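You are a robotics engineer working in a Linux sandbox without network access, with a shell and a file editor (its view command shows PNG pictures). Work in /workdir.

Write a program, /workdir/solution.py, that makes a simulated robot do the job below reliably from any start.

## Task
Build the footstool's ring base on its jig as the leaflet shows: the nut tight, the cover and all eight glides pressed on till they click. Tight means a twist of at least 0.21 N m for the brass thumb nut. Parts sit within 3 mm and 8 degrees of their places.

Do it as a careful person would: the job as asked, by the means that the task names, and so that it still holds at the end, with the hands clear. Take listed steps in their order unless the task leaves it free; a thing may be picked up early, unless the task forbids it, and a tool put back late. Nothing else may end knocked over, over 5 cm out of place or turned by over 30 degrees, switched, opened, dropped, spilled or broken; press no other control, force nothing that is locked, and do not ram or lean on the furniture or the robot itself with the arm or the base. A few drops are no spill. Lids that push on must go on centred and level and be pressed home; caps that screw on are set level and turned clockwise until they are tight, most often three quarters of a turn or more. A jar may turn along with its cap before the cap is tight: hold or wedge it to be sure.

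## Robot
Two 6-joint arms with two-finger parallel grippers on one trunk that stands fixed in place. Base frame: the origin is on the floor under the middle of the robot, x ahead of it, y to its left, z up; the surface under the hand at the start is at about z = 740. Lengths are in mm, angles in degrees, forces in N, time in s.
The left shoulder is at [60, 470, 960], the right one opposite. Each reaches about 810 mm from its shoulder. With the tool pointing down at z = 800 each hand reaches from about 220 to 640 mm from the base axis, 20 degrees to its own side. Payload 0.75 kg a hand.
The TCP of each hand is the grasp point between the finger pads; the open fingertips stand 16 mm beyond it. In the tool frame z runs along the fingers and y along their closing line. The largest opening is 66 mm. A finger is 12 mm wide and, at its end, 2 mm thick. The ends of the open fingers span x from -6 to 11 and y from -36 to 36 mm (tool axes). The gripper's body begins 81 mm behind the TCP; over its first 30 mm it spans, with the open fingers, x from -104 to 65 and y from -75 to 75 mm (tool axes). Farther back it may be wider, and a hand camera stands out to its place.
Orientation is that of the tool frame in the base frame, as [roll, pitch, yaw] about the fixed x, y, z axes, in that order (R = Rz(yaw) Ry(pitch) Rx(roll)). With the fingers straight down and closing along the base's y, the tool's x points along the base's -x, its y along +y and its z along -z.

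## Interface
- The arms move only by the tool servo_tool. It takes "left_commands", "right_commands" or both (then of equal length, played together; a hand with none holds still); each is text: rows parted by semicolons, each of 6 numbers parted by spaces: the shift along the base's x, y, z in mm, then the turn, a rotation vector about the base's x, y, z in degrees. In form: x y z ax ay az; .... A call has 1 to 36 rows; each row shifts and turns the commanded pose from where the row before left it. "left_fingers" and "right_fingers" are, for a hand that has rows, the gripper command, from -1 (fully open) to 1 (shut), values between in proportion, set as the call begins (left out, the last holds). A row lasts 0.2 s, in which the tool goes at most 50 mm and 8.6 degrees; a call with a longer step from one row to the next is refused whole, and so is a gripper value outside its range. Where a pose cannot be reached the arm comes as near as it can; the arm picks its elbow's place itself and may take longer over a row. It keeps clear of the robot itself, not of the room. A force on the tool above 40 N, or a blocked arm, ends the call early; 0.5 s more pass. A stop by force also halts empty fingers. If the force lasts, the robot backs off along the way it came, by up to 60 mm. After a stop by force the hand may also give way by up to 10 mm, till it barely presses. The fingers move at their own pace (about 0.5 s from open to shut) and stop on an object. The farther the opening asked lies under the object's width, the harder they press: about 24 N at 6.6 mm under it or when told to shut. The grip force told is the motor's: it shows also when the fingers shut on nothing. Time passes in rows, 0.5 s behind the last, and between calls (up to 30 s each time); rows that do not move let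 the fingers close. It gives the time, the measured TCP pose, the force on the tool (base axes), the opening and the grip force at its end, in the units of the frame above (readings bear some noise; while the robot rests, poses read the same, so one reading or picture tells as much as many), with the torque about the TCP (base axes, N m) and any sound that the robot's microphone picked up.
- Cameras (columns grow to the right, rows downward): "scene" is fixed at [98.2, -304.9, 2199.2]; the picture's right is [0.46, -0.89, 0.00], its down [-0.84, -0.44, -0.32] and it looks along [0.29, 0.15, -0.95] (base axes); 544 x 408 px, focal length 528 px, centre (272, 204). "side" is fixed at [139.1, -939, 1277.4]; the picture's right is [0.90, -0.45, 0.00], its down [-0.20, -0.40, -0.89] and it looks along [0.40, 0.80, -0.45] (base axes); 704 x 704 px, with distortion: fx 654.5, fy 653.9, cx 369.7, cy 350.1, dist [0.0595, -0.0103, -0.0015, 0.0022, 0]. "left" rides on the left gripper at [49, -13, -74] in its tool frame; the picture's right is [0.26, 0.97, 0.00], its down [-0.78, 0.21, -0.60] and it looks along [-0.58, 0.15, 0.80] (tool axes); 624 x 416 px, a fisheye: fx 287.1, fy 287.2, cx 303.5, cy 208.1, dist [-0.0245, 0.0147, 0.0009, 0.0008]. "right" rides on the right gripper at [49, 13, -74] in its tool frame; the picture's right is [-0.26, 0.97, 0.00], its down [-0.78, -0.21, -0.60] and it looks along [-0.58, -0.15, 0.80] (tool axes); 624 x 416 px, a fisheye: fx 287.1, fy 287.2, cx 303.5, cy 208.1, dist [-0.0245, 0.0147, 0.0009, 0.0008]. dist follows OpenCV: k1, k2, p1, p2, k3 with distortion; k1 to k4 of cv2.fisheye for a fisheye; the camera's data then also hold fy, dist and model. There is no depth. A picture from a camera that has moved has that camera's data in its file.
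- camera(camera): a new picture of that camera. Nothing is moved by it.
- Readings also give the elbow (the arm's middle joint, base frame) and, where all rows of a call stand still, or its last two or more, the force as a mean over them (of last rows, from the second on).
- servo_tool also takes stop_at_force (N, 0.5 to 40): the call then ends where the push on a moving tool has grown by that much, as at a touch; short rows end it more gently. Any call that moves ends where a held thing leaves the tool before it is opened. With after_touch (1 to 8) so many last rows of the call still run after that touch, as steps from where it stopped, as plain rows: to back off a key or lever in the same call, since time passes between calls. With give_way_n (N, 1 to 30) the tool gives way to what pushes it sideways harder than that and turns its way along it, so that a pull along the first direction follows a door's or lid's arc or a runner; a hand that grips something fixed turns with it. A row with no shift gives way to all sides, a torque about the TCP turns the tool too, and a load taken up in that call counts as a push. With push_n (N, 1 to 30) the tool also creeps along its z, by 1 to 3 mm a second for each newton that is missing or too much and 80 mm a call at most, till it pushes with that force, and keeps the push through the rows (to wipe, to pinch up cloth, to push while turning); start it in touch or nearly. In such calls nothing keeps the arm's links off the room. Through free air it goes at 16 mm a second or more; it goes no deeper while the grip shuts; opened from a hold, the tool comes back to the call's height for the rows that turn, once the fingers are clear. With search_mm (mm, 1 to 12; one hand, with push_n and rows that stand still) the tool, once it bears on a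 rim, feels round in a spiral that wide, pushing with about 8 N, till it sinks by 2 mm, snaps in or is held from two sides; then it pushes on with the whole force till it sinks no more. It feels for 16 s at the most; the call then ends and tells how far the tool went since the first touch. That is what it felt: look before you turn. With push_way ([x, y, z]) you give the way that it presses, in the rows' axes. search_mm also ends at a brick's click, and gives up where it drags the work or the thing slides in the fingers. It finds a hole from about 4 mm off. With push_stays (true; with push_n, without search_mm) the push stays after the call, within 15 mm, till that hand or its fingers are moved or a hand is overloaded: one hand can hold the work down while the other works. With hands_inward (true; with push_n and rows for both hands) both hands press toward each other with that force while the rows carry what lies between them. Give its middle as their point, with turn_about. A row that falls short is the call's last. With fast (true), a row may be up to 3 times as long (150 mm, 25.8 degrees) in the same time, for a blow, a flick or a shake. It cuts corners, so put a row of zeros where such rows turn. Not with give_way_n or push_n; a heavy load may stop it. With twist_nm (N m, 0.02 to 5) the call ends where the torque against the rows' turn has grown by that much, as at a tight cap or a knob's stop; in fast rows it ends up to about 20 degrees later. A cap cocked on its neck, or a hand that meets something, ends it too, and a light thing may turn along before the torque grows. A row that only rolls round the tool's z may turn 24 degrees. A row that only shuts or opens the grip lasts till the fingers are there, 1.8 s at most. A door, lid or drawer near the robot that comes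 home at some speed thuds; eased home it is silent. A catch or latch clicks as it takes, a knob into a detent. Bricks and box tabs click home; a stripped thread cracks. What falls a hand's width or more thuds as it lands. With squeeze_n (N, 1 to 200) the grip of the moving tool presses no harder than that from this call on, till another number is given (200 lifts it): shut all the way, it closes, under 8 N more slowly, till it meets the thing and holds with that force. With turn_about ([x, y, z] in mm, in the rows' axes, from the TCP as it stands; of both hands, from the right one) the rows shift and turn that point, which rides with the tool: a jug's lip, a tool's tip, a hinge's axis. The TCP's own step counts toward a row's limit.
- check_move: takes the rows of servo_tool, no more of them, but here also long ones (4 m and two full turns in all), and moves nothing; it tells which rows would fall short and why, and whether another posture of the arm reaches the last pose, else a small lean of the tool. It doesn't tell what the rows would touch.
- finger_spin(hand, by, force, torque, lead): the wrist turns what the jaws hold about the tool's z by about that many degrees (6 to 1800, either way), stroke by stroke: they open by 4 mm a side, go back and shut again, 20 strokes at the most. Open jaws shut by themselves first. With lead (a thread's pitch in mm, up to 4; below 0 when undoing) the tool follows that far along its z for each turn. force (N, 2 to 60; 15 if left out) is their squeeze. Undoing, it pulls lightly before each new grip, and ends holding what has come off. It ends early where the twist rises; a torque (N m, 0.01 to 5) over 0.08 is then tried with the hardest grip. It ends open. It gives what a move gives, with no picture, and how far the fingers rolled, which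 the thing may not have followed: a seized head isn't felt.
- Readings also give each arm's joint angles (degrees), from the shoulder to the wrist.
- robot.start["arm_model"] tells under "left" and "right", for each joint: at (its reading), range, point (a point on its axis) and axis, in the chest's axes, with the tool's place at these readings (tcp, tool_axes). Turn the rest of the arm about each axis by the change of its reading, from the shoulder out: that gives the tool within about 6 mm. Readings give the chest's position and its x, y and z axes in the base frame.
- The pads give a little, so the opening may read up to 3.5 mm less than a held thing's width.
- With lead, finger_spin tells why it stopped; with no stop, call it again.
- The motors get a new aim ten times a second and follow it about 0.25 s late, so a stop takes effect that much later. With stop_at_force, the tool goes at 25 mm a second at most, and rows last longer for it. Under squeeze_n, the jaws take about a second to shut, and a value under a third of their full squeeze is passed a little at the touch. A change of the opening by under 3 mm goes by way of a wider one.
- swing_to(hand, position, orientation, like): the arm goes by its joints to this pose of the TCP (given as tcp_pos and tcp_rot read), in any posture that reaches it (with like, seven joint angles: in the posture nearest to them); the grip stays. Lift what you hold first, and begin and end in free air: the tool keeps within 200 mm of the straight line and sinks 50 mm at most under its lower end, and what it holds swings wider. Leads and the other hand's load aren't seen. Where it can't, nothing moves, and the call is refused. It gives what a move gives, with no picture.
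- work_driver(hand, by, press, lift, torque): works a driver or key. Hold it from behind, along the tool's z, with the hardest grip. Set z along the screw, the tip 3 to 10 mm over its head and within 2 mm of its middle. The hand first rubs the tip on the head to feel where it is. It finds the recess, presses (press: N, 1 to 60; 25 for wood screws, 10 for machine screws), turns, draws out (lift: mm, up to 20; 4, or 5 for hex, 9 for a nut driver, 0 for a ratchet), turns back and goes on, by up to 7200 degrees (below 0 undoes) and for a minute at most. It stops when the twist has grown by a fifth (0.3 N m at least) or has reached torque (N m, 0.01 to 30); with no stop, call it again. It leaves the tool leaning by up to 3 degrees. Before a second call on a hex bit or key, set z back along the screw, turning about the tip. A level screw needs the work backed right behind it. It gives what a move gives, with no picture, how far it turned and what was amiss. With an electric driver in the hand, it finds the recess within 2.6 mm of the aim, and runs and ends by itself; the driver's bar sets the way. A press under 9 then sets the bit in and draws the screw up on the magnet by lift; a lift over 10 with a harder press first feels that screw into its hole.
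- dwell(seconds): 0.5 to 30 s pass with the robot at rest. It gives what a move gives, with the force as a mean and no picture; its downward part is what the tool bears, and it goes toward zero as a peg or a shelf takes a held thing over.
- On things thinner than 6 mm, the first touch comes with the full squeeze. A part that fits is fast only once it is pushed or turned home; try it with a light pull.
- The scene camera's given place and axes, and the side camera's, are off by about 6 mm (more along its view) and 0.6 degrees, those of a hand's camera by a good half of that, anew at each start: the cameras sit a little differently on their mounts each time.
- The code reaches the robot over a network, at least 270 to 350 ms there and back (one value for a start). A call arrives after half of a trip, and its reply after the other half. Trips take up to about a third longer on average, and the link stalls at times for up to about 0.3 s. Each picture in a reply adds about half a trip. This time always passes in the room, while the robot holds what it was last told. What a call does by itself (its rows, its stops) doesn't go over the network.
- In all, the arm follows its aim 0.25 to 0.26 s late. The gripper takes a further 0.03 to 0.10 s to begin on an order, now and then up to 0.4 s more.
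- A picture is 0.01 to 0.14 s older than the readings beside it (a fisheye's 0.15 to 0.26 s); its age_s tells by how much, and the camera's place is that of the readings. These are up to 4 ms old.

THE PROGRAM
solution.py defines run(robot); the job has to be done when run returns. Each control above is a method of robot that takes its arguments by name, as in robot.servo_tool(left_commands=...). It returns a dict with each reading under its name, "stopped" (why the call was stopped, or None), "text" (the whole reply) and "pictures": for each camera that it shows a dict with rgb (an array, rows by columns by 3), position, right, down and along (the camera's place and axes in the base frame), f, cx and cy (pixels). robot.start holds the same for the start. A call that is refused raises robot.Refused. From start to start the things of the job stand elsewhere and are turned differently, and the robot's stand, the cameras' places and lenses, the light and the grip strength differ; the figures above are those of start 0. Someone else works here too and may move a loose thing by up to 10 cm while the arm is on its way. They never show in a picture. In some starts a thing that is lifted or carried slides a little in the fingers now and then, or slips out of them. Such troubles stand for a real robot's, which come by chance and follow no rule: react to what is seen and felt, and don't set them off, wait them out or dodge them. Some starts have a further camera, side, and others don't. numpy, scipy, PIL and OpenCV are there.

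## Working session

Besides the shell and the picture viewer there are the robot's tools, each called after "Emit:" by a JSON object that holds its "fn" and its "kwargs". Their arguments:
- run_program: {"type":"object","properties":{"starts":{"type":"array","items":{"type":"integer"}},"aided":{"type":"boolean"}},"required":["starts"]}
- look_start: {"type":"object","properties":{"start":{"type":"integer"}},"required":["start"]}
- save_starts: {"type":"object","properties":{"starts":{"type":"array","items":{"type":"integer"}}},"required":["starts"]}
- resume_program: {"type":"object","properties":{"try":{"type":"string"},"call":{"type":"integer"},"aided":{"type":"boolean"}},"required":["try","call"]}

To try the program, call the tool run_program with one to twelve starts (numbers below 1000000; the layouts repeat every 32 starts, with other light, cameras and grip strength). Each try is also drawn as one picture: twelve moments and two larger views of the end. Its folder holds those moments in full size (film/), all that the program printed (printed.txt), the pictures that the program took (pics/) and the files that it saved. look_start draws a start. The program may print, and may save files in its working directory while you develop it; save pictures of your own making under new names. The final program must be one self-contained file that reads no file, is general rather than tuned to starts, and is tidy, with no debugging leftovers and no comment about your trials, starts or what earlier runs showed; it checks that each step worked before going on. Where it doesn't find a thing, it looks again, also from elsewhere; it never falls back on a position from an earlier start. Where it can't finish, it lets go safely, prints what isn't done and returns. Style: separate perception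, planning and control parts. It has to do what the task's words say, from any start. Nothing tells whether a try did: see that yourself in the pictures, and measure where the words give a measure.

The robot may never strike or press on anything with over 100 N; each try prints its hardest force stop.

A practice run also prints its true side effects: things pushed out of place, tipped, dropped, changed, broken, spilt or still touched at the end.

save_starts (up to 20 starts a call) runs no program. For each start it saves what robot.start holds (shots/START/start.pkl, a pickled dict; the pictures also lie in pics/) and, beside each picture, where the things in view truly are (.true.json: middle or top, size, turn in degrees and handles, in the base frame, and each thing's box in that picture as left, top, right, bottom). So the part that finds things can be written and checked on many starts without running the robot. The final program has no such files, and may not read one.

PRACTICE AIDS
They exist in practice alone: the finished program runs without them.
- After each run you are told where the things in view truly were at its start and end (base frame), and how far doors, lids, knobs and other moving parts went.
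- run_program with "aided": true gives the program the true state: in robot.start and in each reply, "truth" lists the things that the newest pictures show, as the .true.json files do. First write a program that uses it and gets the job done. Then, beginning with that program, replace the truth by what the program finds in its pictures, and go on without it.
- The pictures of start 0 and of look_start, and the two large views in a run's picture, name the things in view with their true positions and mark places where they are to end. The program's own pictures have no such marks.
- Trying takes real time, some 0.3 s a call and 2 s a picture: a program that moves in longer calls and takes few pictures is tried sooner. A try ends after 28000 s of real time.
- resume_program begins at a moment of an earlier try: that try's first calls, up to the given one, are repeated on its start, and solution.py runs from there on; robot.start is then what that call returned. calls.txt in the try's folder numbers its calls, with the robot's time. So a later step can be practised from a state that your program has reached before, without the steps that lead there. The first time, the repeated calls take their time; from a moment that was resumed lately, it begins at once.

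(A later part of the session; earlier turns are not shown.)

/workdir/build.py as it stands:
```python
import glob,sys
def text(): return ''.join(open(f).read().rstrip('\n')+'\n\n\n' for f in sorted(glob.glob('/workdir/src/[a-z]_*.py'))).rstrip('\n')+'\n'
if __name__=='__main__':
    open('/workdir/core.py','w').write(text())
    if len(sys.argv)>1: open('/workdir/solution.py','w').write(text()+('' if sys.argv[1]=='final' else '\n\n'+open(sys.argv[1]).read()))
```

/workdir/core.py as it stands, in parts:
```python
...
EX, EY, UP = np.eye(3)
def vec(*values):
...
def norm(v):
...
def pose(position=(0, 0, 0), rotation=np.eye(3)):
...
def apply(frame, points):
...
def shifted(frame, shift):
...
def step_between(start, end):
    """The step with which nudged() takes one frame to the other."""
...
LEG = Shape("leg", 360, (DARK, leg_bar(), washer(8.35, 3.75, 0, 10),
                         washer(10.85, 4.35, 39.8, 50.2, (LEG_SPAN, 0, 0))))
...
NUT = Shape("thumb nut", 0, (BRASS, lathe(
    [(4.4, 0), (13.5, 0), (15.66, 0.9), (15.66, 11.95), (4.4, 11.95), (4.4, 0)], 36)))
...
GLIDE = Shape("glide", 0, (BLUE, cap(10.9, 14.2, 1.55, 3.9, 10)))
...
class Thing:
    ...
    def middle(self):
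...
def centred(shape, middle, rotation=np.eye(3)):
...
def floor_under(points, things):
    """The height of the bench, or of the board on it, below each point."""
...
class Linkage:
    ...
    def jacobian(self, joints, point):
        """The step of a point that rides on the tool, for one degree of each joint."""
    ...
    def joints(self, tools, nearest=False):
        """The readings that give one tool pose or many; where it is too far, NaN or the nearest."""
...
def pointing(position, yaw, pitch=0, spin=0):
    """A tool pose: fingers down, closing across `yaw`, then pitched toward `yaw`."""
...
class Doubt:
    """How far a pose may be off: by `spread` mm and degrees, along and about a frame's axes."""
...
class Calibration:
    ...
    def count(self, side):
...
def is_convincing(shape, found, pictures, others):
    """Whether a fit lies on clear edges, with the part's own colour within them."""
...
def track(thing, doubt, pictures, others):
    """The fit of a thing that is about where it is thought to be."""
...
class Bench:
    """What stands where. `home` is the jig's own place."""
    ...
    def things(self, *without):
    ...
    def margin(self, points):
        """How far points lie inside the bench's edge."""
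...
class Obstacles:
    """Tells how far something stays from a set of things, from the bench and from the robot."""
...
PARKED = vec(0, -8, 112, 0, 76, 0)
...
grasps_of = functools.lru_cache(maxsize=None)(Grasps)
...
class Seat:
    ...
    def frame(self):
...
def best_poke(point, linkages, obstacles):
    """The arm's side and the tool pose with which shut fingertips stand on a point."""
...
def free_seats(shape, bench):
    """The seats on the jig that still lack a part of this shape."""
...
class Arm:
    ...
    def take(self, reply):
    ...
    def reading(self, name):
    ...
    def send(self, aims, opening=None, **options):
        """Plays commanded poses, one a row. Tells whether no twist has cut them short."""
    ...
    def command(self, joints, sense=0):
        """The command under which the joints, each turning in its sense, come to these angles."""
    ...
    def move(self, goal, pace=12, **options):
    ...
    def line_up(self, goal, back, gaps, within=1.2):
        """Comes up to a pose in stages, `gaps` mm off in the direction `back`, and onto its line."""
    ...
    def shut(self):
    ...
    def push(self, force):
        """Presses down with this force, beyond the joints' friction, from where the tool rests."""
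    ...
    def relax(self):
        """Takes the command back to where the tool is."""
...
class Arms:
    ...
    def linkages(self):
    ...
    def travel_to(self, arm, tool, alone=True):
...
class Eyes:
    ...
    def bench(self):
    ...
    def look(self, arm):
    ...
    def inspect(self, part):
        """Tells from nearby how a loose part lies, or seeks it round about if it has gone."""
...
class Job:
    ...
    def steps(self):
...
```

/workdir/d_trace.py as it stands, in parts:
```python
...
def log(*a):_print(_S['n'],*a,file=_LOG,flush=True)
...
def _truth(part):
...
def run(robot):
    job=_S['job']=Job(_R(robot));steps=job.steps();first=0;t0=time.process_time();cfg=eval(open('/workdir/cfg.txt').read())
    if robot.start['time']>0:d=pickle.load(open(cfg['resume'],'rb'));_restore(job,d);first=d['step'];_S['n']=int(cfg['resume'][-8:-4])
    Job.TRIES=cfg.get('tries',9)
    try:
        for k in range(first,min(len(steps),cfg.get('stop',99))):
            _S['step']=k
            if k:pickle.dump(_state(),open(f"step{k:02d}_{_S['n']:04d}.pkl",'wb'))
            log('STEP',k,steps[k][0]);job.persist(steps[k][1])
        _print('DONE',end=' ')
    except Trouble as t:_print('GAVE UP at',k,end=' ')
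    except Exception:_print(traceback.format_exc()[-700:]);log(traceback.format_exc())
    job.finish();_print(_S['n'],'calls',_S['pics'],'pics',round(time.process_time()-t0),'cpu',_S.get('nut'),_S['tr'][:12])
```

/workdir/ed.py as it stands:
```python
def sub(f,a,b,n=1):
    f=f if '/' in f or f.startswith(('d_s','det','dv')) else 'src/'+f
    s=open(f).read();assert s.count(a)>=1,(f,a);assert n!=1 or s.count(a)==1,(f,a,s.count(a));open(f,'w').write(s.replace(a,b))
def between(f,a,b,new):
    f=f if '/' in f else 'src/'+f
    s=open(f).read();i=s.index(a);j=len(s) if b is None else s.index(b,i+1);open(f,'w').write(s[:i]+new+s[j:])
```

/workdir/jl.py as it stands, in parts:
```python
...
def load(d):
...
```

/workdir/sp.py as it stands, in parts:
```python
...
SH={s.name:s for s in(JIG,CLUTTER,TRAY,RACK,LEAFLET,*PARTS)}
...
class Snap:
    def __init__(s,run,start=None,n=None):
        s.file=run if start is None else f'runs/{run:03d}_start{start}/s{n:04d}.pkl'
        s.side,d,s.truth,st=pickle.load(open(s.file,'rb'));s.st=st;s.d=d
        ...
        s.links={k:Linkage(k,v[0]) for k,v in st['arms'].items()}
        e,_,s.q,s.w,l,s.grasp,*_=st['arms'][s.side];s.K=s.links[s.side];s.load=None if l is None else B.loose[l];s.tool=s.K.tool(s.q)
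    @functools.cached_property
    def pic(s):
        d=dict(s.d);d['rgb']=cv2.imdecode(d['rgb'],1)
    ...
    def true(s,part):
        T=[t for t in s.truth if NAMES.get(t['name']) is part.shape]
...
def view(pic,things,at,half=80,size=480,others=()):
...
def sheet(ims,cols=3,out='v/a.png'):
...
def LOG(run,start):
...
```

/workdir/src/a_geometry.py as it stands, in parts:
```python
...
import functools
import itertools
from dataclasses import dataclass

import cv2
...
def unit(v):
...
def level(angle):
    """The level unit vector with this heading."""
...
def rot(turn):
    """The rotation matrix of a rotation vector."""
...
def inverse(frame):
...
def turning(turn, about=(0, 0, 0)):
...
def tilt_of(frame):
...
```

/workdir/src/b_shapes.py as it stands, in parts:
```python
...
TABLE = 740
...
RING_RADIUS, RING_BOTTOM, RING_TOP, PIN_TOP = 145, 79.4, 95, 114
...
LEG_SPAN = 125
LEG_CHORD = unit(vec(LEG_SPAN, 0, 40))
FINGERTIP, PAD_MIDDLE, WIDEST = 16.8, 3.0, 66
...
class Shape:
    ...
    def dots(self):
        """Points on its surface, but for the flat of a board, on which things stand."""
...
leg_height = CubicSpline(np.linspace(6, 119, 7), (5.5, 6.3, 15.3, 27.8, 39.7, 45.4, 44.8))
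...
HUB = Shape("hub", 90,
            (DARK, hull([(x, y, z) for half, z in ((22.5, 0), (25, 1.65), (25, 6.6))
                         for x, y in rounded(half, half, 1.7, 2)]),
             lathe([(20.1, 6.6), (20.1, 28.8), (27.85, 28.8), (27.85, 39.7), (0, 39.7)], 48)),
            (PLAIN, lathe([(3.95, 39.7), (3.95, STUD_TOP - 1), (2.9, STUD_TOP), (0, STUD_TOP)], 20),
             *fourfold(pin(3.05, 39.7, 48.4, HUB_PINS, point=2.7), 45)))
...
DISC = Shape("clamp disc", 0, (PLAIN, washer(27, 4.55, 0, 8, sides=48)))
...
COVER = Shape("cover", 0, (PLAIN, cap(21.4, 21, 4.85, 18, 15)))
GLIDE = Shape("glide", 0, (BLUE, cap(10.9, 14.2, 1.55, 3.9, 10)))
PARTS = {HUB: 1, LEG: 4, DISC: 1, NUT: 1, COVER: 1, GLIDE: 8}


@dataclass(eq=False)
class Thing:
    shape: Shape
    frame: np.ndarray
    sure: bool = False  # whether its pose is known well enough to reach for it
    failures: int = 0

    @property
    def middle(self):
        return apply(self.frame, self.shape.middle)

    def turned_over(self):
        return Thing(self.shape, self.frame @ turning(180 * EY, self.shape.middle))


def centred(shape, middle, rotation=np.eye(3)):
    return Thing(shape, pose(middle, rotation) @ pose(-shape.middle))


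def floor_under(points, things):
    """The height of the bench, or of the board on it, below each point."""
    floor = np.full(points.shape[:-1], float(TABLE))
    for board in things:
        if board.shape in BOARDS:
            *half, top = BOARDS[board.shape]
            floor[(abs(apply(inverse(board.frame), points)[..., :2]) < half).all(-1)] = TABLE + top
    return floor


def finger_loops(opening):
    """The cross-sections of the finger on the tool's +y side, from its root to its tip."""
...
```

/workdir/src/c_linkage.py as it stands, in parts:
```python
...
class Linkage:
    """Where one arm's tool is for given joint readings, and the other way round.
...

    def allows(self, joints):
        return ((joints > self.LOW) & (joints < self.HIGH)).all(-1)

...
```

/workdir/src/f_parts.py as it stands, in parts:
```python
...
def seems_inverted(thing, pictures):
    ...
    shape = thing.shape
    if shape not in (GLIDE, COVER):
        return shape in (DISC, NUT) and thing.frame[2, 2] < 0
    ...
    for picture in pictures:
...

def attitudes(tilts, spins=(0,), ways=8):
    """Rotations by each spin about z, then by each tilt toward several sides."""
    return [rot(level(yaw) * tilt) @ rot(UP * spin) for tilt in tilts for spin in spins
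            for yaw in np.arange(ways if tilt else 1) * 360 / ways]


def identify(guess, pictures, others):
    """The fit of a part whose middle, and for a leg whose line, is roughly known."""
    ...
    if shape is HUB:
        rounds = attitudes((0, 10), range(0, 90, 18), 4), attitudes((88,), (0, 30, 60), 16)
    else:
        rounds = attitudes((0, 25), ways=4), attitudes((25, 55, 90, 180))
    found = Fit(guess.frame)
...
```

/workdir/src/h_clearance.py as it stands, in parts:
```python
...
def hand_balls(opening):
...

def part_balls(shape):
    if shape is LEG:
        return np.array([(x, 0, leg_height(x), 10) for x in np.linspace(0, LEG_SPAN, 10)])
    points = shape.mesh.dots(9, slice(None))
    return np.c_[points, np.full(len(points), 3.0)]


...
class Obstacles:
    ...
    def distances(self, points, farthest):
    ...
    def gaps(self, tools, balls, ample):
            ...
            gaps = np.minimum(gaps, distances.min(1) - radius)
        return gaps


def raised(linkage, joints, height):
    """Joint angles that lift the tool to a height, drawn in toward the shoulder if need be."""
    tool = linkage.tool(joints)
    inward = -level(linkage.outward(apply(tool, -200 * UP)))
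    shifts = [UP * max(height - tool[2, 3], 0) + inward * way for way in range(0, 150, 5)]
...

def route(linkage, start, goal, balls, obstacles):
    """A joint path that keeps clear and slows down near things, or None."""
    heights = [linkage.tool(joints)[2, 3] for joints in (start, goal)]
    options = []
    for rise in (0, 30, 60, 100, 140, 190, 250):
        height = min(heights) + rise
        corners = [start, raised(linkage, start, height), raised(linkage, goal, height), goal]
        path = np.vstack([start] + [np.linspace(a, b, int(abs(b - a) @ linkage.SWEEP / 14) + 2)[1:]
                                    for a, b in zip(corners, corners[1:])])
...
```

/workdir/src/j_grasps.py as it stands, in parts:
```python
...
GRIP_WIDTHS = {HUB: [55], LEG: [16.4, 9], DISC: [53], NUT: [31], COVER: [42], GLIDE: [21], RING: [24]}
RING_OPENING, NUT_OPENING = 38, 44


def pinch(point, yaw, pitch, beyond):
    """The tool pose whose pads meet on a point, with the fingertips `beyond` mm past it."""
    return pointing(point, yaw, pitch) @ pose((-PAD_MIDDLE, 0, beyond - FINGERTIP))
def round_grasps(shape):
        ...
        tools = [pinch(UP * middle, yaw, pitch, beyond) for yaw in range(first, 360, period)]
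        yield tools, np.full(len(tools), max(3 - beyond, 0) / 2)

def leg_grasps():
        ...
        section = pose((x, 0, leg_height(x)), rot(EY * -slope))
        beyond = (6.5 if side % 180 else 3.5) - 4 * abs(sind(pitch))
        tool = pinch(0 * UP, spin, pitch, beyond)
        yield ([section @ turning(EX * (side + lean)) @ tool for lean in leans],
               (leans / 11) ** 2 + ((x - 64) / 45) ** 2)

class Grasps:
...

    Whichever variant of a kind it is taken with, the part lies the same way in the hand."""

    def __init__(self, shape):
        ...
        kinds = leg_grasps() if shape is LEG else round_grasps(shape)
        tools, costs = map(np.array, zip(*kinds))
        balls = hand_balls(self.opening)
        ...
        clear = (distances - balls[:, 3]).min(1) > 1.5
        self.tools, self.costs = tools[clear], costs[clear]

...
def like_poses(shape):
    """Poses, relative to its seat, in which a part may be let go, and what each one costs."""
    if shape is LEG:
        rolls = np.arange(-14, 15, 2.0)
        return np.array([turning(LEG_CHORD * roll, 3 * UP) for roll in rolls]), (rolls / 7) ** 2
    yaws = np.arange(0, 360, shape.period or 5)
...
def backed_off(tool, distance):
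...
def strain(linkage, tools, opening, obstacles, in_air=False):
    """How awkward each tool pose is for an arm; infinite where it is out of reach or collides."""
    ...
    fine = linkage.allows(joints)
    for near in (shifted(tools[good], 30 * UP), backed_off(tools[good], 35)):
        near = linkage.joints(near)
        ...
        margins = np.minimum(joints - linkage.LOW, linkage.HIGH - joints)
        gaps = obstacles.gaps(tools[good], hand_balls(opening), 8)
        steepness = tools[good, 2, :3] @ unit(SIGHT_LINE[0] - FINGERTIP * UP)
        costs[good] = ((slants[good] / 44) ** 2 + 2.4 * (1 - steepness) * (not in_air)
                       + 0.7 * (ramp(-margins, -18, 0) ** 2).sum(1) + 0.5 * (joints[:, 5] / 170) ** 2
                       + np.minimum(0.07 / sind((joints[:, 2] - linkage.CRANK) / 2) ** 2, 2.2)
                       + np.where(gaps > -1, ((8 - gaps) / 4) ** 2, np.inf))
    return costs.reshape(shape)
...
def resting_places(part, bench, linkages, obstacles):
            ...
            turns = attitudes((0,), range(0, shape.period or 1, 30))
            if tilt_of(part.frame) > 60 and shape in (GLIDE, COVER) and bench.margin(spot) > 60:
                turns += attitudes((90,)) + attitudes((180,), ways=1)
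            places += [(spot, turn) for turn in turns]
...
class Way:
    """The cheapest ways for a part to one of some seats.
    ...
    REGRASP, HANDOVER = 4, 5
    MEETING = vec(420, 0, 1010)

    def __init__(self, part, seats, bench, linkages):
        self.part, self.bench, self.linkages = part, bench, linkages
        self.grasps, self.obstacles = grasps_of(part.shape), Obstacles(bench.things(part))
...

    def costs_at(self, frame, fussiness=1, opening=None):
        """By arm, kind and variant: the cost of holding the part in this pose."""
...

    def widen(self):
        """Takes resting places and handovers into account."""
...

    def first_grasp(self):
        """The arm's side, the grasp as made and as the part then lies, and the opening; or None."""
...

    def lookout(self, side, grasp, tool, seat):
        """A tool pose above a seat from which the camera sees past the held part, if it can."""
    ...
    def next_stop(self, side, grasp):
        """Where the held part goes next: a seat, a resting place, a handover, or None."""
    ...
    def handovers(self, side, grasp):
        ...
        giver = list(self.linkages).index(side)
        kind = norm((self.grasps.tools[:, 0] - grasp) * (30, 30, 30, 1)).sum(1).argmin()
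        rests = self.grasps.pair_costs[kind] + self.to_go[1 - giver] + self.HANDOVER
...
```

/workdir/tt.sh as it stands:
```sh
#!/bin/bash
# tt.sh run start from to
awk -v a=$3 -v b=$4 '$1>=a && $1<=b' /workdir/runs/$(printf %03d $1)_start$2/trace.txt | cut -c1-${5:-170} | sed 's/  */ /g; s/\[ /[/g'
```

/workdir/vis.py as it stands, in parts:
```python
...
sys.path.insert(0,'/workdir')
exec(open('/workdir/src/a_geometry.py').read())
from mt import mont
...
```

```bash
cd /workdir && ./tt.sh 25 27 169 195 150; cat > /tmp/v.py <<'E'
from sp import *
ims=[]
for n in(172,174,176,178,186,188):
    try:s=Snap(25,27,n)
    except Exception:continue
    if n==172:p=[t for t in s.B.loose if t.shape is NUT][0];p=centred(NUT,s.true(p)[0])
    f=track(p,Doubt(pose(p.middle),2,2,1,2,2,2),[s.pic],[]);print(n,f.share,f.detail,is_convincing(NUT,f,[s.pic],[]))
    ims.append(view(s.pic,[Thing(NUT,f.frame)],p.middle,60,330))
sheet(ims)
E
python3 - < /tmp/v.py
```

```text
170 track jig 0.78 0.77 n448 [-0. -0.5 0.3 0.1 0.1 0.1]
170 track clamp disc 0.84 0.84 n93 [-0.3 -0.6 0.6 0.5 0.6 -0.3]
170 sits True [0.6 0.6 0.9] | true [-1. 0. 69.] t0 y29.0 err [0.6 0.5 0.6] tilt 1
170 STEP 8 the nut onto the stud and tight
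170 CARRY thumb nut [19.2 -336.2 14.6] 3 True
172 track thumb nut 0.04 0.08 n96 [0.8 -0.5 -0. 0. -0.1 0. ]
172 TROUBLE confirm a thumb nut doesn't lie as it did
172 CARRY thumb nut [19.2 -336.2 14.6] 3 False
178 identify thumb nut 3 0.14 0.15 n243 [51.7 -341.2 29.9] 74
184 identify thumb nut 5 0.74 0.77 n416 [-38.5 -314.5 14.7] 2
184 TROUBLE inspect a thumb nut isn't where it was
184 CARRY thumb nut [-38.5 -314.5 14.7] 2 True
186 track thumb nut 0.70 0.72 n95 [-0.6 0.6 -0.3 -0.5 1.8 -0.3]
186 confirmed | true [-38. -315. 15.] t0 y58.0 err [-1.1 1.1 0.2] tilt 4
186 grip right thumb nut 27 42 [21. 42. 89. 25. 64. 51.]
192 gripped 30.7 33.2 [0.2 0.1 0.2 -0.1 -0.1 -0.3]
193 put right [-0.1 1. 80. ] 0 5
172 0.7474324409820715 0.7767109931936113 True
174 0.8089415867951238 0.8219345888630456 True
176 0.8702565759208923 0.847187023283259 True
178 0.7274870259153032 0.7477748256153219 True
186 0.6300445367372678 0.6720567999330759 True
```

View /workdir/v/a.png

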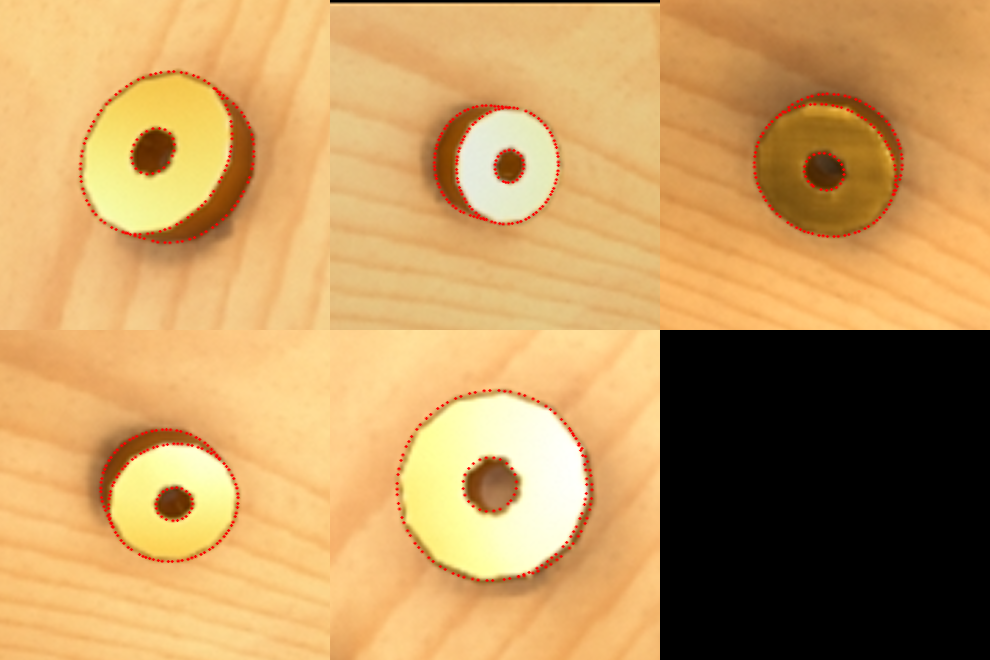

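```bash
cd /workdir && cat > /tmp/e.py <<'E'
from ed import *
sub('/workdir/d_trace.py',"""            log('STEP',k,steps[k][0]);job.persist""","""            if k in cfg.get('exp',{}):exec(open('/workdir/'+cfg['exp'][k]).read(),{**globals(),'job':job,'B':job.bench,'A':job.arms,'cfg':cfg})
            log('STEP',k,steps[k][0]);job.persist""")
E
python3 - < /tmp/e.py; cat > x1.py <<'E'
arm=A.by_side['right'];A.travel_to(arm,pointing(vec(600,-400,900),0))
def raw(t):
    r=job.robot.servo_tool(right_commands=t);print(r['right_tcp_pos'],r['right_tcp_rot'],r['stopped'],[r[k] for k in r if 'reach' in k]);arm.take(r)
raw('-10 0 0 0 0 0');raw(';'.join(['20 0 0 0 0 0']*8));raw(';'.join(['-20 0 0 0 0 0']*8))
for _ in range(3):arm.move(shifted(arm.tool,UP*3))
for shape in(LEG,GLIDE):
    p=min([t for t in B.loose if t.shape is shape],key=lambda t:t.middle[2]+(abs(t.middle[0]-420)/10 if shape is GLIDE else 0));job.eyes.inspect(p)
    P=apply(p.frame,shape.dots);P=P[norm((P-p.middle)[:,:2])<4];top=P[P[:,2].argmax()]
    side,tool=best_poke(top,A.linkages,Obstacles(B.things(p)));arm=A.by_side[side]
    A.travel_to(arm,shifted(tool,25*UP));job.eyes.look(arm);print(_truth(p));arm.shut();arm.line_up(tool,UP,(12,5));arm.move(shifted(tool,-UP),2,free=False);arm.push(3)
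    t0=arm.tool;d=EY if shape is LEG else EX
    F=-3*UP+3*d;aims=[]
    for s in np.arange(1,13):
        q=arm.linkage.joints(shifted(t0,d*s));J=np.degrees(arm.nominal.jacobian(q,apply(arm.nominal.tool(q),(3,0,15)))[:3])/1000
        aims.append(arm.nominal.tool(arm.command(q,np.sign(q-arm.q))+arm.GIVE*(F@J)))
    arm.send(aims);print(step_between(t0,arm.tool),arm.reading('contact_force'));arm.relax();arm.move(shifted(arm.tool,28*UP),opening=66);job.eyes.look(arm);print(_truth(p))
raise Trouble
E
ls runs/025_start3/step02*; echo "{'tries':4,'resume':'/workdir/runs/025_start3/step02_0040.pkl','exp':{2:'x1.py'}}" > cfg.txt; python3 build.py d_trace.py
```

```text
runs/025_start3/step02_0040.pkl
```

Emit:
{"fn": "resume_program", "kwargs": {"try": "025_start3", "call": 40, "aided": true}}

```text
start 3: the program ran to its end; ended at 150 s after 45 calls; force stops 0; side effects: none; picture: runs/026_start3/film.png
truly, at the start (base frame, mm): stool leg middle [342.0, 377.0, 782.0], turned -91.0 degrees; stool leg middle [547.0, 406.0, 764.0], turned -86.0 degrees; stool leg middle [462.0, 375.0, 782.0], turned -91.0 degrees; stool leg middle [553.0, 269.0, 749.0], turned -180.0 degrees; stool hub middle [476.0, -299.0, 783.0], turned -96.0 degrees; clamp disc middle [547.0, -281.0, 759.0], turned -90.0 degrees; brass thumb nut middle [407.0, -200.0, 755.0], turned 162.0 degrees; hub cover middle [279.0, -147.0, 750.0], turned 157.0 degrees; ring glide middle [673.0, -335.0, 747.0], turned -129.0 degrees; ring glide middle [442.0, -131.0, 756.0], turned 93.0 degrees; ring glide middle [279.0, -269.0, 747.0], turned -29.0 degrees; ring glide middle [706.0, -200.0, 747.0], turned 172.0 degrees; ring glide middle [410.0, -313.0, 756.0], turned -28.0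 degrees; ring glide middle [473.0, -210.0, 756.0], turned 3.0 degrees; ring glide middle [630.0, -143.0, 747.0], turned 113.0 degrees; ring glide middle [418.0, -399.0, 747.0], turned 87.0 degrees
truly, at the end (base frame, mm): stool leg middle [339.0, 379.0, 782.0], turned -90.0 degrees; stool leg middle [544.0, 411.0, 764.0], turned -85.0 degrees; stool leg middle [459.0, 378.0, 782.0], turned -90.0 degrees; stool leg middle [546.0, 250.0, 749.0], turned 180.0 degrees; stool hub middle [476.0, -299.0, 783.0], turned -96.0 degrees; clamp disc middle [547.0, -281.0, 759.0], turned -90.0 degrees; brass thumb nut middle [407.0, -200.0, 755.0], turned 162.0 degrees; hub cover middle [279.0, -147.0, 750.0], turned 157.0 degrees; ring glide middle [673.0, -335.0, 747.0], turned -129.0 degrees; ring glide middle [442.0, -131.0, 756.0], turned 93.0 degrees; ring glide middle [279.0, -269.0, 747.0], turned -29.0 degrees; ring glide middle [706.0, -200.0, 747.0], turned 172.0 degrees; ring glide middle [410.0, -313.0, 756.0], turned -28.0 degrees; ring glide middle [473.0, -210.0, 756.0], turned 3.0 degrees; ring glide middle [630.0, -143.0, 747.0], turned 113.0 degrees; ring glide middle [422.0, -399.0, 747.0], turned 87.0 degrees
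[581.8, -401.3, 888.5] [-178.4, -4.4, -179.1] None []
[635.1, -398.3, 902.3] [-178.6, -2.4, -179.4] None ['row 3 (row 3: the arm is stretched; short by 9.0 mm and 0.0 degrees)']
[474.7, -405.7, 896.0] [-178.4, -3.8, -179.5] None []
| true [ 89. 195.   9.] t19 y-180.0 err [-0.2  0.6  1.7] tilt 19
[ 1.5 18.  -2.6  0.2  0.2  0.6] [10.8 -6.  -4.4]
| true [ 82. 176.   9.] t19 y180.0 err [ 6.8 19.6  1.7] tilt 19
| true [ -46. -473.    7.] t0 y87.0 err [-0.3 -0.3  0.1] tilt 1
[14.   0.   0.7  0.1 -0.5  0.2] [-5.8  0.2  2. ]
| true [ -42. -473.    7.] t0 y87.0 err [-4.3 -0.3  0.1] tilt 1
GAVE UP at 2 85 calls 10 pics 3 cpu None []
```

```bash
cd /workdir && python3 - <<'E'
from sp import *
L=LOG(26,3)
for n in range(41,47):print(n,L[n][1]['time'],list(L[n][0].values())[0].count(';')+1)
E
cat sim.py
```

```text
41 74.4 17
42 75.4 1
43 76.8 8
44 79.4 8
45 81.0 4
46 82.2 2
from dv import *
SH={s.name:s for s in(TRAY,RACK,LEAFLET,*PARTS)}
def load(s):
    jig,F,L=pickle.load(open(f'v/det_{s}.pkl','rb'));B=Bench(jig);B.fixtures+=[Thing(SH[n],f) for n,f in F];B.loose=[Thing(SH[n],f,True) for n,f in L]
    errs=pickle.load(open(f'v/cal_{s}.pkl','rb'))[1];return B,{h:Linkage(h,errs[h]) for h in('left','right')}
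def sim(s,B,K):
    t0=time.time();p=plan_pull(B,K);out=f'{s}: '
    if p:
        out+=f'pull {p.angle} {norm(p.goal[:3,3]-B.home[:3,3]):.0f} {[x.shape.name for x in p.in_the_way]}';B.move_jig(p.goal)
        for x in p.in_the_way:x.frame=resting_places(x,B,K,Obstacles(B.things(x)))[0].frame
    for sh in PARTS:
        out+=f'\n  {sh.name}: '
        while B.missing(sh):
            seats=free_seats(sh,B);ob=[]
            x=min([x for x in B.loose if x.shape is sh],key=lambda x:tilt_of(x.frame)-x.middle[2]);w=Way(x,seats,B,K);g=w.first_grasp()
            if g is None:out+=f'NOGRASP{x.middle}';x.frame=seats[0].frame;B.loose.remove(x);B.fitted.append(x);continue
            h,g,op=g;T=x.frame@g;out+=f'{h[0]}{180-tilt_of(T):.0f}({strain(K[h],T[None],op,w.obstacles)[0]:.1f}{"t" if op<w.grasps.opening else ""})'
            for _ in range(4):
                st=w.next_stop(h,g)
                if not isinstance(st,Handover):break
                h='left' if h=='right' else 'right';out+=f'>H{angle_between(g[:3,2],st.grasp[:3,2]):.0f}';g=st.grasp
            if st is None:out+='NOSTOP';st=seats[0]
            c,T=w.release(h,g,st);x.frame=st.frame;out+=f'>{180-tilt_of(T):.0f}({c:.1f})'
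            if st in seats:B.loose.remove(x);B.fitted.append(x);out+=' '
            else:out+=f'@{apply(inverse(B.jig.frame),x.middle)[:2].round().astype(int).tolist()}t{tilt_of(x.frame):.0f},'.replace(' ','')
    print(out.replace('\n  clamp',' |').replace('\n  thumb',' |').replace('\n  cover',' | cover').replace('\n  hub',' | hub'),f'{time.time()-t0:.0f}s',flush=True)
if __name__=='__main__':
    for s in map(int,sys.argv[1:]):sim(s,*load(s))
```

```bash
cd /workdir && cp -r src /tmp/src_025 && cat > /tmp/e.py <<'E'
from ed import *
sub('a_geometry.py','import itertools\n','import itertools\nimport re\n')
sub('b_shapes.py','''    failures: int = 0
''','''    clicked: bool = False
    failures: int = 0
''')
sub('b_shapes.py','''COVER: 1, GLIDE: 8}
''','''COVER: 1, GLIDE: 8}
CAPS = COVER, GLIDE
''')
sub('c_linkage.py','''    def allows(self, joints):
        return ((joints > self.LOW) & (joints < self.HIGH)).all(-1)''','''    def allows(self, joints, leeway=0):
        return ((joints > self.LOW - leeway) & (joints < self.HIGH + leeway)).all(-1)''')
# ---- perception
sub('f_parts.py','    if shape not in (GLIDE, COVER):','    if shape not in CAPS:')
between('f_parts.py','def attitudes(','def identify(','''def attitudes(tilts, spins=(0,), ways=8):
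    """Rotations by each spin about z, then by each tilt, then to face several ways."""
    return [rot(UP * yaw) @ rot(EY * tilt) @ rot(UP * spin) for tilt in tilts for spin in spins
            for yaw in np.arange(ways if tilt % 180 else 1) * 360 / ways]


''')
sub('f_parts.py','''        rounds = attitudes((0, 10), range(0, 90, 18), 4), attitudes((88,), (0, 30, 60), 16)
    else:
        rounds = attitudes((0, 25), ways=4), attitudes((25, 55, 90, 180))''','''        rounds = (attitudes((0, 10), range(0, 90, 18), 4),
                  attitudes((84,), ways=16) + attitudes((130,), (0, 30, 60), 12),
                  attitudes((30, 60, 105), (0, 45), 12))
    else:
        rounds = attitudes((0, 25), ways=4), attitudes((25, 55, 90, 180))''')
# ---- clearance
sub('h_clearance.py','''def part_balls(shape):
    if shape is LEG:
        return np.array([(x, 0, leg_height(x), 10) for x in np.linspace(0, LEG_SPAN, 10)])
    points = shape.mesh.dots(9, slice(None))
    return np.c_[points, np.full(len(points), 3.0)]
''','''def laden_balls(shape, grasp, opening):
    """The hand together with the part that it holds."""
    if shape is LEG:
        points, radius = [(x, 0, leg_height(x)) for x in np.linspace(0, LEG_SPAN, 10)], 10.0
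    else:
        points, radius = shape.mesh.dots(9, slice(None)), 3.0
    held = np.c_[apply(inverse(grasp), points), np.full(len(points), radius)]
    return np.r_[hand_balls(opening), held]
''')
sub('h_clearance.py','''        return gaps


''','''        return gaps

    def gaps_along(self, tool, shifts, balls, ample):
        return self.gaps(np.array([shifted(tool, shift) for shift in shifts]), balls, ample)


''')
sub('h_clearance.py','''def route(linkage''','''def way_out(linkage, joints, balls, obstacles):
    """Joint angles, near these, from which the hand can rise past whatever overhangs it."""
    tool, options = linkage.tool(joints), []
    shifts = [-tool[:3, 2] * back for back in (0, 25, 50, 80)]
    shifts += [level(angle) * aside + UP * up for aside in (12, 25, 45, 70, 100)
               for up in (15, 0) for angle in range(0, 360, 30)]
    for shift in shifts:
        length, end = norm(shift), linkage.joints(shifted(tool, shift))
        if length and not (linkage.allows(end, 3) and abs(end - joints).max() < 40):
            continue
        gone = np.arange(0, length + max(TABLE + PIN_TOP + 50 - tool[2, 3] - shift[2], 1), 6)
        path = np.outer(gone.clip(0, length), unit(shift)) + np.outer((gone - length).clip(0), UP)
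        gaps = obstacles.gaps_along(tool, path, balls, 8)
        shortfall = (np.minimum(gaps[0] + 0.05 * gone, 8) - gaps).max()
        options.append((shortfall + length / 50, end if length else joints))
        if shortfall < 1.5:
            break
    return min(options, key=lambda option: option[0])[1]


def route(linkage''')
sub('h_clearance.py','''    options = []
    for rise in (0, 30, 60, 100, 140, 190, 250):
        height = min(heights) + rise
        corners = [start, raised(linkage, start, height), raised(linkage, goal, height), goal]
''','''    ends = [way_out(linkage, joints, balls, obstacles) for joints in (start, goal)]
    options = []
    for rise in (0, 30, 60, 100, 140, 190, 250):
        tops = [raised(linkage, end, min(heights) + rise) for end in ends]
        corners = [start, ends[0], *tops, ends[1], goal]
''')
# ---- grasps
sub('j_grasps.py','yield tools, np.full(len(tools), max(3 - beyond, 0) / 2)','yield tools, np.full(len(tools), max(3 - beyond, 0) / 2), GRIP_WIDTHS[shape][0]')
sub('j_grasps.py','beyond = (6.5 if side % 180 else 3.5)','beyond = (4.5 if side % 180 else 3.5)')
sub('j_grasps.py','(leans / 11) ** 2 + ((x - 64) / 45) ** 2)','(leans / 11) ** 2 + ((x - 64) / 45) ** 2, GRIP_WIDTHS[LEG][side % 180 // 90])')
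sub('j_grasps.py','''    Whichever variant of a kind it is taken with, the part lies the same way in the hand."""''','''    With all variants of a kind, the part lies about the same way in the hand."""''')
sub('j_grasps.py','tools, costs = map(np.array, zip(*kinds))','tools, costs, widths = map(np.array, zip(*kinds))')
sub('j_grasps.py','self.tools, self.costs = tools[clear], costs[clear]','self.tools, self.costs, self.widths = tools[clear], costs[clear], widths[clear]')
sub('j_grasps.py','''        rolls = np.arange(-14, 15, 2.0)
        return np.array([turning(LEG_CHORD * roll, 3 * UP) for roll in rolls]), (rolls / 7) ** 2''','''        rolls = np.arange(-6, 7, 2.0)
        return np.array([turning(LEG_CHORD * roll, 3 * UP) for roll in rolls]), (rolls / 4) ** 2''')
sub('j_grasps.py','''RING_OPENING, NUT_OPENING = 38, 44
''','''RING_OPENING, NUT_OPENING = 38, 44
STAND_OFF = 35
# The tilts, other than upright, at which a part can rest.
TIPPED = {HUB: [84], DISC: [90], NUT: [90], COVER: [90, 180], GLIDE: [90, 180]}
''')
sub('j_grasps.py','backed_off(tools[good], 35)','backed_off(tools[good], STAND_OFF)')
sub('j_grasps.py','''        gaps = obstacles.gaps(tools[good], hand_balls(opening), 8)
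''','''        gaps = obstacles.gaps(tools[good], hand_balls(opening), 8)
        for back in (12, 24, STAND_OFF):
            free = gaps > -1
            farther = obstacles.gaps(backed_off(tools[good[free]], back), hand_balls(opening), 8)
            gaps[free] = np.minimum(gaps[free], farther)
''')
sub('j_grasps.py','''            if tilt_of(part.frame) > 60 and shape in (GLIDE, COVER) and bench.margin(spot) > 60:
                turns += attitudes((90,)) + attitudes((180,), ways=1)''','''            if tilt_of(part.frame) > 60 and bench.margin(spot) > 60:
                turns += attitudes(TIPPED[shape])''')
sub('j_grasps.py','''@dataclass
class Handover:''','''@dataclass
class Pick:
    """The fingers come in by `opening` wide and `aside` mm off the part's middle."""
    side: str
    grasp: np.ndarray
    opening: float
    aside: float

    def tool(self, part):
        return part.frame @ self.grasp @ pose(EY * self.aside)

    def is_tight(self, part, obstacles):
        return obstacles.gaps(self.tool(part)[None], hand_balls(self.opening), 6)[0] < 5

    def opening_to_look(self, part, obstacles):
        """The widest opening for which there is room at the stand-off."""
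        tools = backed_off(self.tool(part), STAND_OFF)[None]
        return max([self.opening] + [opening for opening in (45, 55, WIDEST)
                                     if obstacles.gaps(tools, hand_balls(opening), 9) > 8])

    def lift(self, part, obstacles):
        """The shift by which to raise the part, as far as there is room above it."""
        tool = self.tool(part)
        shifts = np.outer((28, 20, 13, 7), unit(UP - tool[:3, 1] * tool[2, 1]))
        balls = laden_balls(part.shape, self.grasp, self.opening - 6)
        return shifts[obstacles.gaps_along(tool, shifts, balls, 5).argmax()]


@dataclass
class Handover:''')
sub('j_grasps.py','''    MEETING = vec(420, 0, 1010)
''','''    MEETING = vec(420, 0, 1010)
    # Ways to come in round a part: the fingers' play, how far aside, and the cost.
    APPROACHES = (11, 0, 0), (6, 0, 2.5), (7, 3, 3), (7, -3, 3)
''')
between('j_grasps.py','    def costs_at(','    def widen(','''    def costs_at(self, frame, fussiness=1, play=11, aside=0):
        """By arm, kind and variant: the cost of holding the part in this pose."""
        tools = frame @ self.grasps.tools @ pose(EY * aside)
        costs = np.tile(fussiness * self.grasps.costs, (2, 1, 1))
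        for width in GRIP_WIDTHS[self.part.shape]:
            kinds = self.grasps.widths == width
            costs[:, kinds] += [strain(linkage, tools[kinds], width + play, self.obstacles)
                                for linkage in self.linkages.values()]
        return costs

''')
between('j_grasps.py','    def first_grasp(','    def lookout(','''    def first_grasp(self, like=None):
        """The best pick, or the best one that is much like an earlier one; or None."""
        grasps, sides = self.grasps, list(self.linkages)
        costs = np.array([self.costs_at(self.part.frame, 1, play, aside) + cost
                          for play, aside, cost in self.APPROACHES])
        random = np.random.default_rng(self.part.failures)
        costs += min(self.part.failures, 3) * random.random(costs.shape[1:])
        if like:
            changes = grasps.distances(like.grasp)
            costs += np.where(changes < 40, changes / 15, np.inf)
            costs[:, 1 - sides.index(like.side)] = np.inf
        if (costs + self.to_go[..., None]).min() > costs.min() + self.REGRASP:
            self.widen()
        costs += np.minimum(self.to_go[..., None], 100)
        approach, arm, kind, variant = best = np.unravel_index(costs.argmin(), costs.shape)
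        play, aside, _ = self.APPROACHES[approach]
        if np.isinf(costs[best]):
            return None
        return Pick(sides[arm], grasps.tools[kind, variant], grasps.widths[kind] + play, aside)

    def release(self, side, grasp, seat):
        """The cost and the tool pose of the best way to bring the held part into a seat."""
        poses, costs = like_poses(self.part.shape)
        tools = seat.frame @ poses @ grasp
        costs = costs + strain(self.linkages[side], tools, self.grasps.opening, self.obstacles)
        return costs.min(), tools[costs.argmin()]

    def release_from(self, joints, side, grasp, seat):
        """The release that is nearest for an arm that stands above the seat, or None."""
        linkage, (poses, costs) = self.linkages[side], like_poses(self.part.shape)
        tools = seat.frame @ poses @ grasp
        above = linkage.joints(shifted(tools, UP * (seat.depth + 12)))
        turns = np.array([norm(step_between(linkage.tool(joints), tool)[3:]) for tool in tools])
        good = (linkage.allows(above, 4) & linkage.allows(linkage.joints(tools), 4)
                & (abs(above - joints).max(1) < 60) & (turns < 35)
                & (self.obstacles.gaps(tools, hand_balls(self.grasps.opening), 1) > -2))
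        return tools[good][(costs + (turns / 6) ** 2)[good].argmin()] if good.any() else None

''')
sub('j_grasps.py','''    @functools.cached_property
    def pair_costs''','''    def distances(self, grasp):
        """How unlike each grasp is to this one, in about mm."""
        return norm((self.tools - grasp) * (30, 30, 30, 1)).sum(-1)

    @functools.cached_property
    def pair_costs''')
sub('j_grasps.py','kind = norm((self.grasps.tools[:, 0] - grasp) * (30, 30, 30, 1)).sum(1).argmin()','kind = self.grasps.distances(grasp).min(1).argmin()')
E
python3 - < /tmp/e.py && python3 build.py && cat > sim.py <<'E'
from sp import *
import time
def state(run,start,step):
    st=pickle.load(open(glob.glob(f'runs/{run:03d}_start{start}/step{step:02d}_*')[0],'rb'))
    T=lambda L:[Thing(SH[n],f,u) for n,f,u,*_ in L];B=Bench(st['home']);B.fixtures=T(st['fix']);B.jig=B.fixtures[0];B.fitted=T(st['fitted']);B.loose=T(st['loose'])
    return B,{k:Linkage(k,v[0]) for k,v in st['arms'].items()}
def tell(x,B,K,seats):
    w=Way(x,seats,B,K);p=w.first_grasp()
    if p is None:return 'NOGRASP'
    T=p.tool(x);k=K[p.side];out=f'{p.side[0]}{180-tilt_of(T):.0f} o{p.opening:.0f}/{p.aside} gap{w.obstacles.gaps(T[None],hand_balls(p.opening),9)[0]:.1f}'
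    if route(k,PARKED,k.joints(backed_off(T,35)),hand_balls(p.opening_to_look(x,w.obstacles)),Obstacles(B.things())) is None:out+=' NOWAYIN'
    if route(k,k.joints(shifted(T,p.lift(x,w.obstacles))),PARKED,laden_balls(x.shape,p.grasp,p.opening-6),w.obstacles) is None:out+=' NOWAYOUT'
    st=w.next_stop(p.side,p.grasp)
    return out+(' NOSTOP' if st is None else ' seat' if st in seats else ' hand' if isinstance(st,Handover) else f' rest{tilt_of(st.frame):.0f}')
if __name__=='__main__':
  for a in sys.argv[1:]:
    B,K=state(*map(int,a.split('/')),1);hub=[x for x in B.loose if x.shape is HUB][0];B.loose.remove(hub);hub.frame=free_seats(HUB,B)[0].frame;B.fitted.append(hub)
    for x in B.loose:
        if x.shape is LEG:t=time.time();print(a,apply(inverse(B.home),x.middle).round(),round(tilt_of(x.frame)),tell(x,B,K,free_seats(LEG,B)),f'{time.time()-t:.1f}s')
E
python3 sim.py 25/0 25/5 25/3 25/8; ./tt.sh 25 0 40 60 | cut -c1-150
```

```text
25/0 [ -6. 290.  42.] 1 l16 o27/0 gap9.0 seat 2.1s
25/0 [147. 324.  10.] 19 l23 o27/0 gap6.8 rest19 9.7s
25/0 [-94. 339.  23.] 23 l40 o27/0 gap3.7 seat 10.4s
25/0 [ 97. 190.   9.] 92 NOGRASP 0.3s
25/5 [  5. 299.  42.] 0 l5 o27/0 gap9.0 seat 2.5s
25/5 [-107.  178.   12.] 159 l34 o23/-3 gap2.4 hand 12.1s
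25/5 [158. 272.  12.] 22 l18 o27/0 gap9.0 seat 1.3s
25/5 [-108.  377.   17.] 16 l5 o27/0 gap5.4 seat 1.9s
25/3 [ 84. 333.  23.] 23 l9 o27/0 gap9.0 seat 2.2s
25/3 [ -1. 301.  41.] 1 l4 o27/0 gap9.0 seat 2.7s
25/3 [-122.  303.   42.] 1 l5 o27/0 gap9.0 seat 2.1s
25/3 [ 89. 195.   9.] 19 l5 o27/0 gap8.3 seat 1.6s
25/8 [  5. 313.  42.] 1 l14 o27/0 gap9.0 seat 2.9s
25/8 [-78. 381.  14.] 17 l21 o27/0 gap6.9 seat 2.5s
25/8 [108. 319.  16.] 24 l9 o27/0 gap8.9 seat 1.6s
25/8 [-202.  350.   12.] 159 l20 o27/0 gap9.0 hand 11.5s
40 bearings [562.9 -20.6 740. ] 5 [('hub', 142, -244, 40, 11, 0), ('gli', 52, -431, 7, 6, 1), ('gli', -174, -400, 5, 9, 1), ('gli', -171, -286, 7, 5, 
40 STEP 1 bringing the jig within reach
40 CARRY leg [97.1 189.6 8.9] 92 True
40 TROUBLE carry no hand gets at the leg
40 CARRY leg [97.1 189.6 8.9] 92 False
47 identify leg 3 0.81 0.79 n184 [96. 190.4 10.2] 91
47 inspected | true [96. 190. 10.] t90 y178.0 err [0. 0.4 0.2] tilt 91
47 TROUBLE carry no hand gets at the leg
47 CARRY leg [96. 190.4 10.2] 91 False
53 identify leg 3 0.81 0.80 n186 [95.6 190.5 11. ] 91
53 inspected | true [96. 190. 10.] t90 y178.0 err [-0.4 0.5 1. ] tilt 91
53 TROUBLE carry no hand gets at the leg
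53 CARRY leg [95.6 190.5 11. ] 91 False
59 identify leg 3 0.79 0.78 n185 [95.8 190.9 11. ] 91
59 inspected | true [96. 190. 10.] t90 y178.0 err [-0.2 0.9 1. ] tilt 91
59 TROUBLE carry no hand gets at the leg
```

```bash
cd /workdir && cat > /tmp/v.py <<'E'
from sim import *
B,K=state(25,0,1);x=[t for t in B.loose if t.shape is LEG and tilt_of(t.frame)>80][0]
G=grasps_of(LEG);T=(x.frame@G.tools).reshape(-1,4,4);O=Obstacles(B.things(x));k=K['left']
sl=np.degrees(np.arccos(-T[:,2,2]));q=k.joints(T);ok=(sl<57)&k.allows(q);T=T[ok]
g=O.gaps(T,hand_balls(15),9);print(ok.sum(),np.sort(g)[-8:])
for i in np.argsort(-g)[:5]:
    b=hand_balls(15);c=apply(T[i],b[:,:3]);d=O.distances(c,100)-b[:,3];j=d.argmin();print(sl[ok][i].round(),q[ok][i].round(),b[j],apply(inverse(B.home),c[j]),d[j].round(1),(c[:,2]-b[:,3]-floor_under(c,O.things)).min().round(1))
s=Snap(25,0,47);s2=Snap(25,0,43)
sheet([view(a.pic,[x,B.jig]+B.fixtures[2:],x.middle,130,600) for a in(s,s2)],2)
E
python3 - < /tmp/v.py
```

```text
87 [-9.66 -9.66 -9.56 -9.46 -8.63 -8.15 -7.1  -3.8 ]
20.0 [  28.   65.   41.    3.   52. -126.] [-19.   23.5 -68.5  15. ] [ 47.97 160.92  88.63] -3.8 1.7
27.0 [ 28.  68.  36. -10.  50.  67.] [  1.26  23.54 -44.74   9.86] [ 76.58 220.34  54.43] -7.1 0.5
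35.0 [ 31.  65.  45. -27.  43.  82.] [-13.97  23.54 -44.74   9.86] [ 78.9  223.24  58.38] -8.2 -0.5
34.0 [ 28.  66.  43. -19.  39.  67.] [ 16.48  23.54 -44.74   9.86] [ 77.16 221.99  44.05] -8.6 1.9
26.0 [  30.   57.   59.    2.   36. -139.] [-19.   23.5 -68.5  15. ] [ 17.28 161.3   82.78] -9.4 -7.5
```

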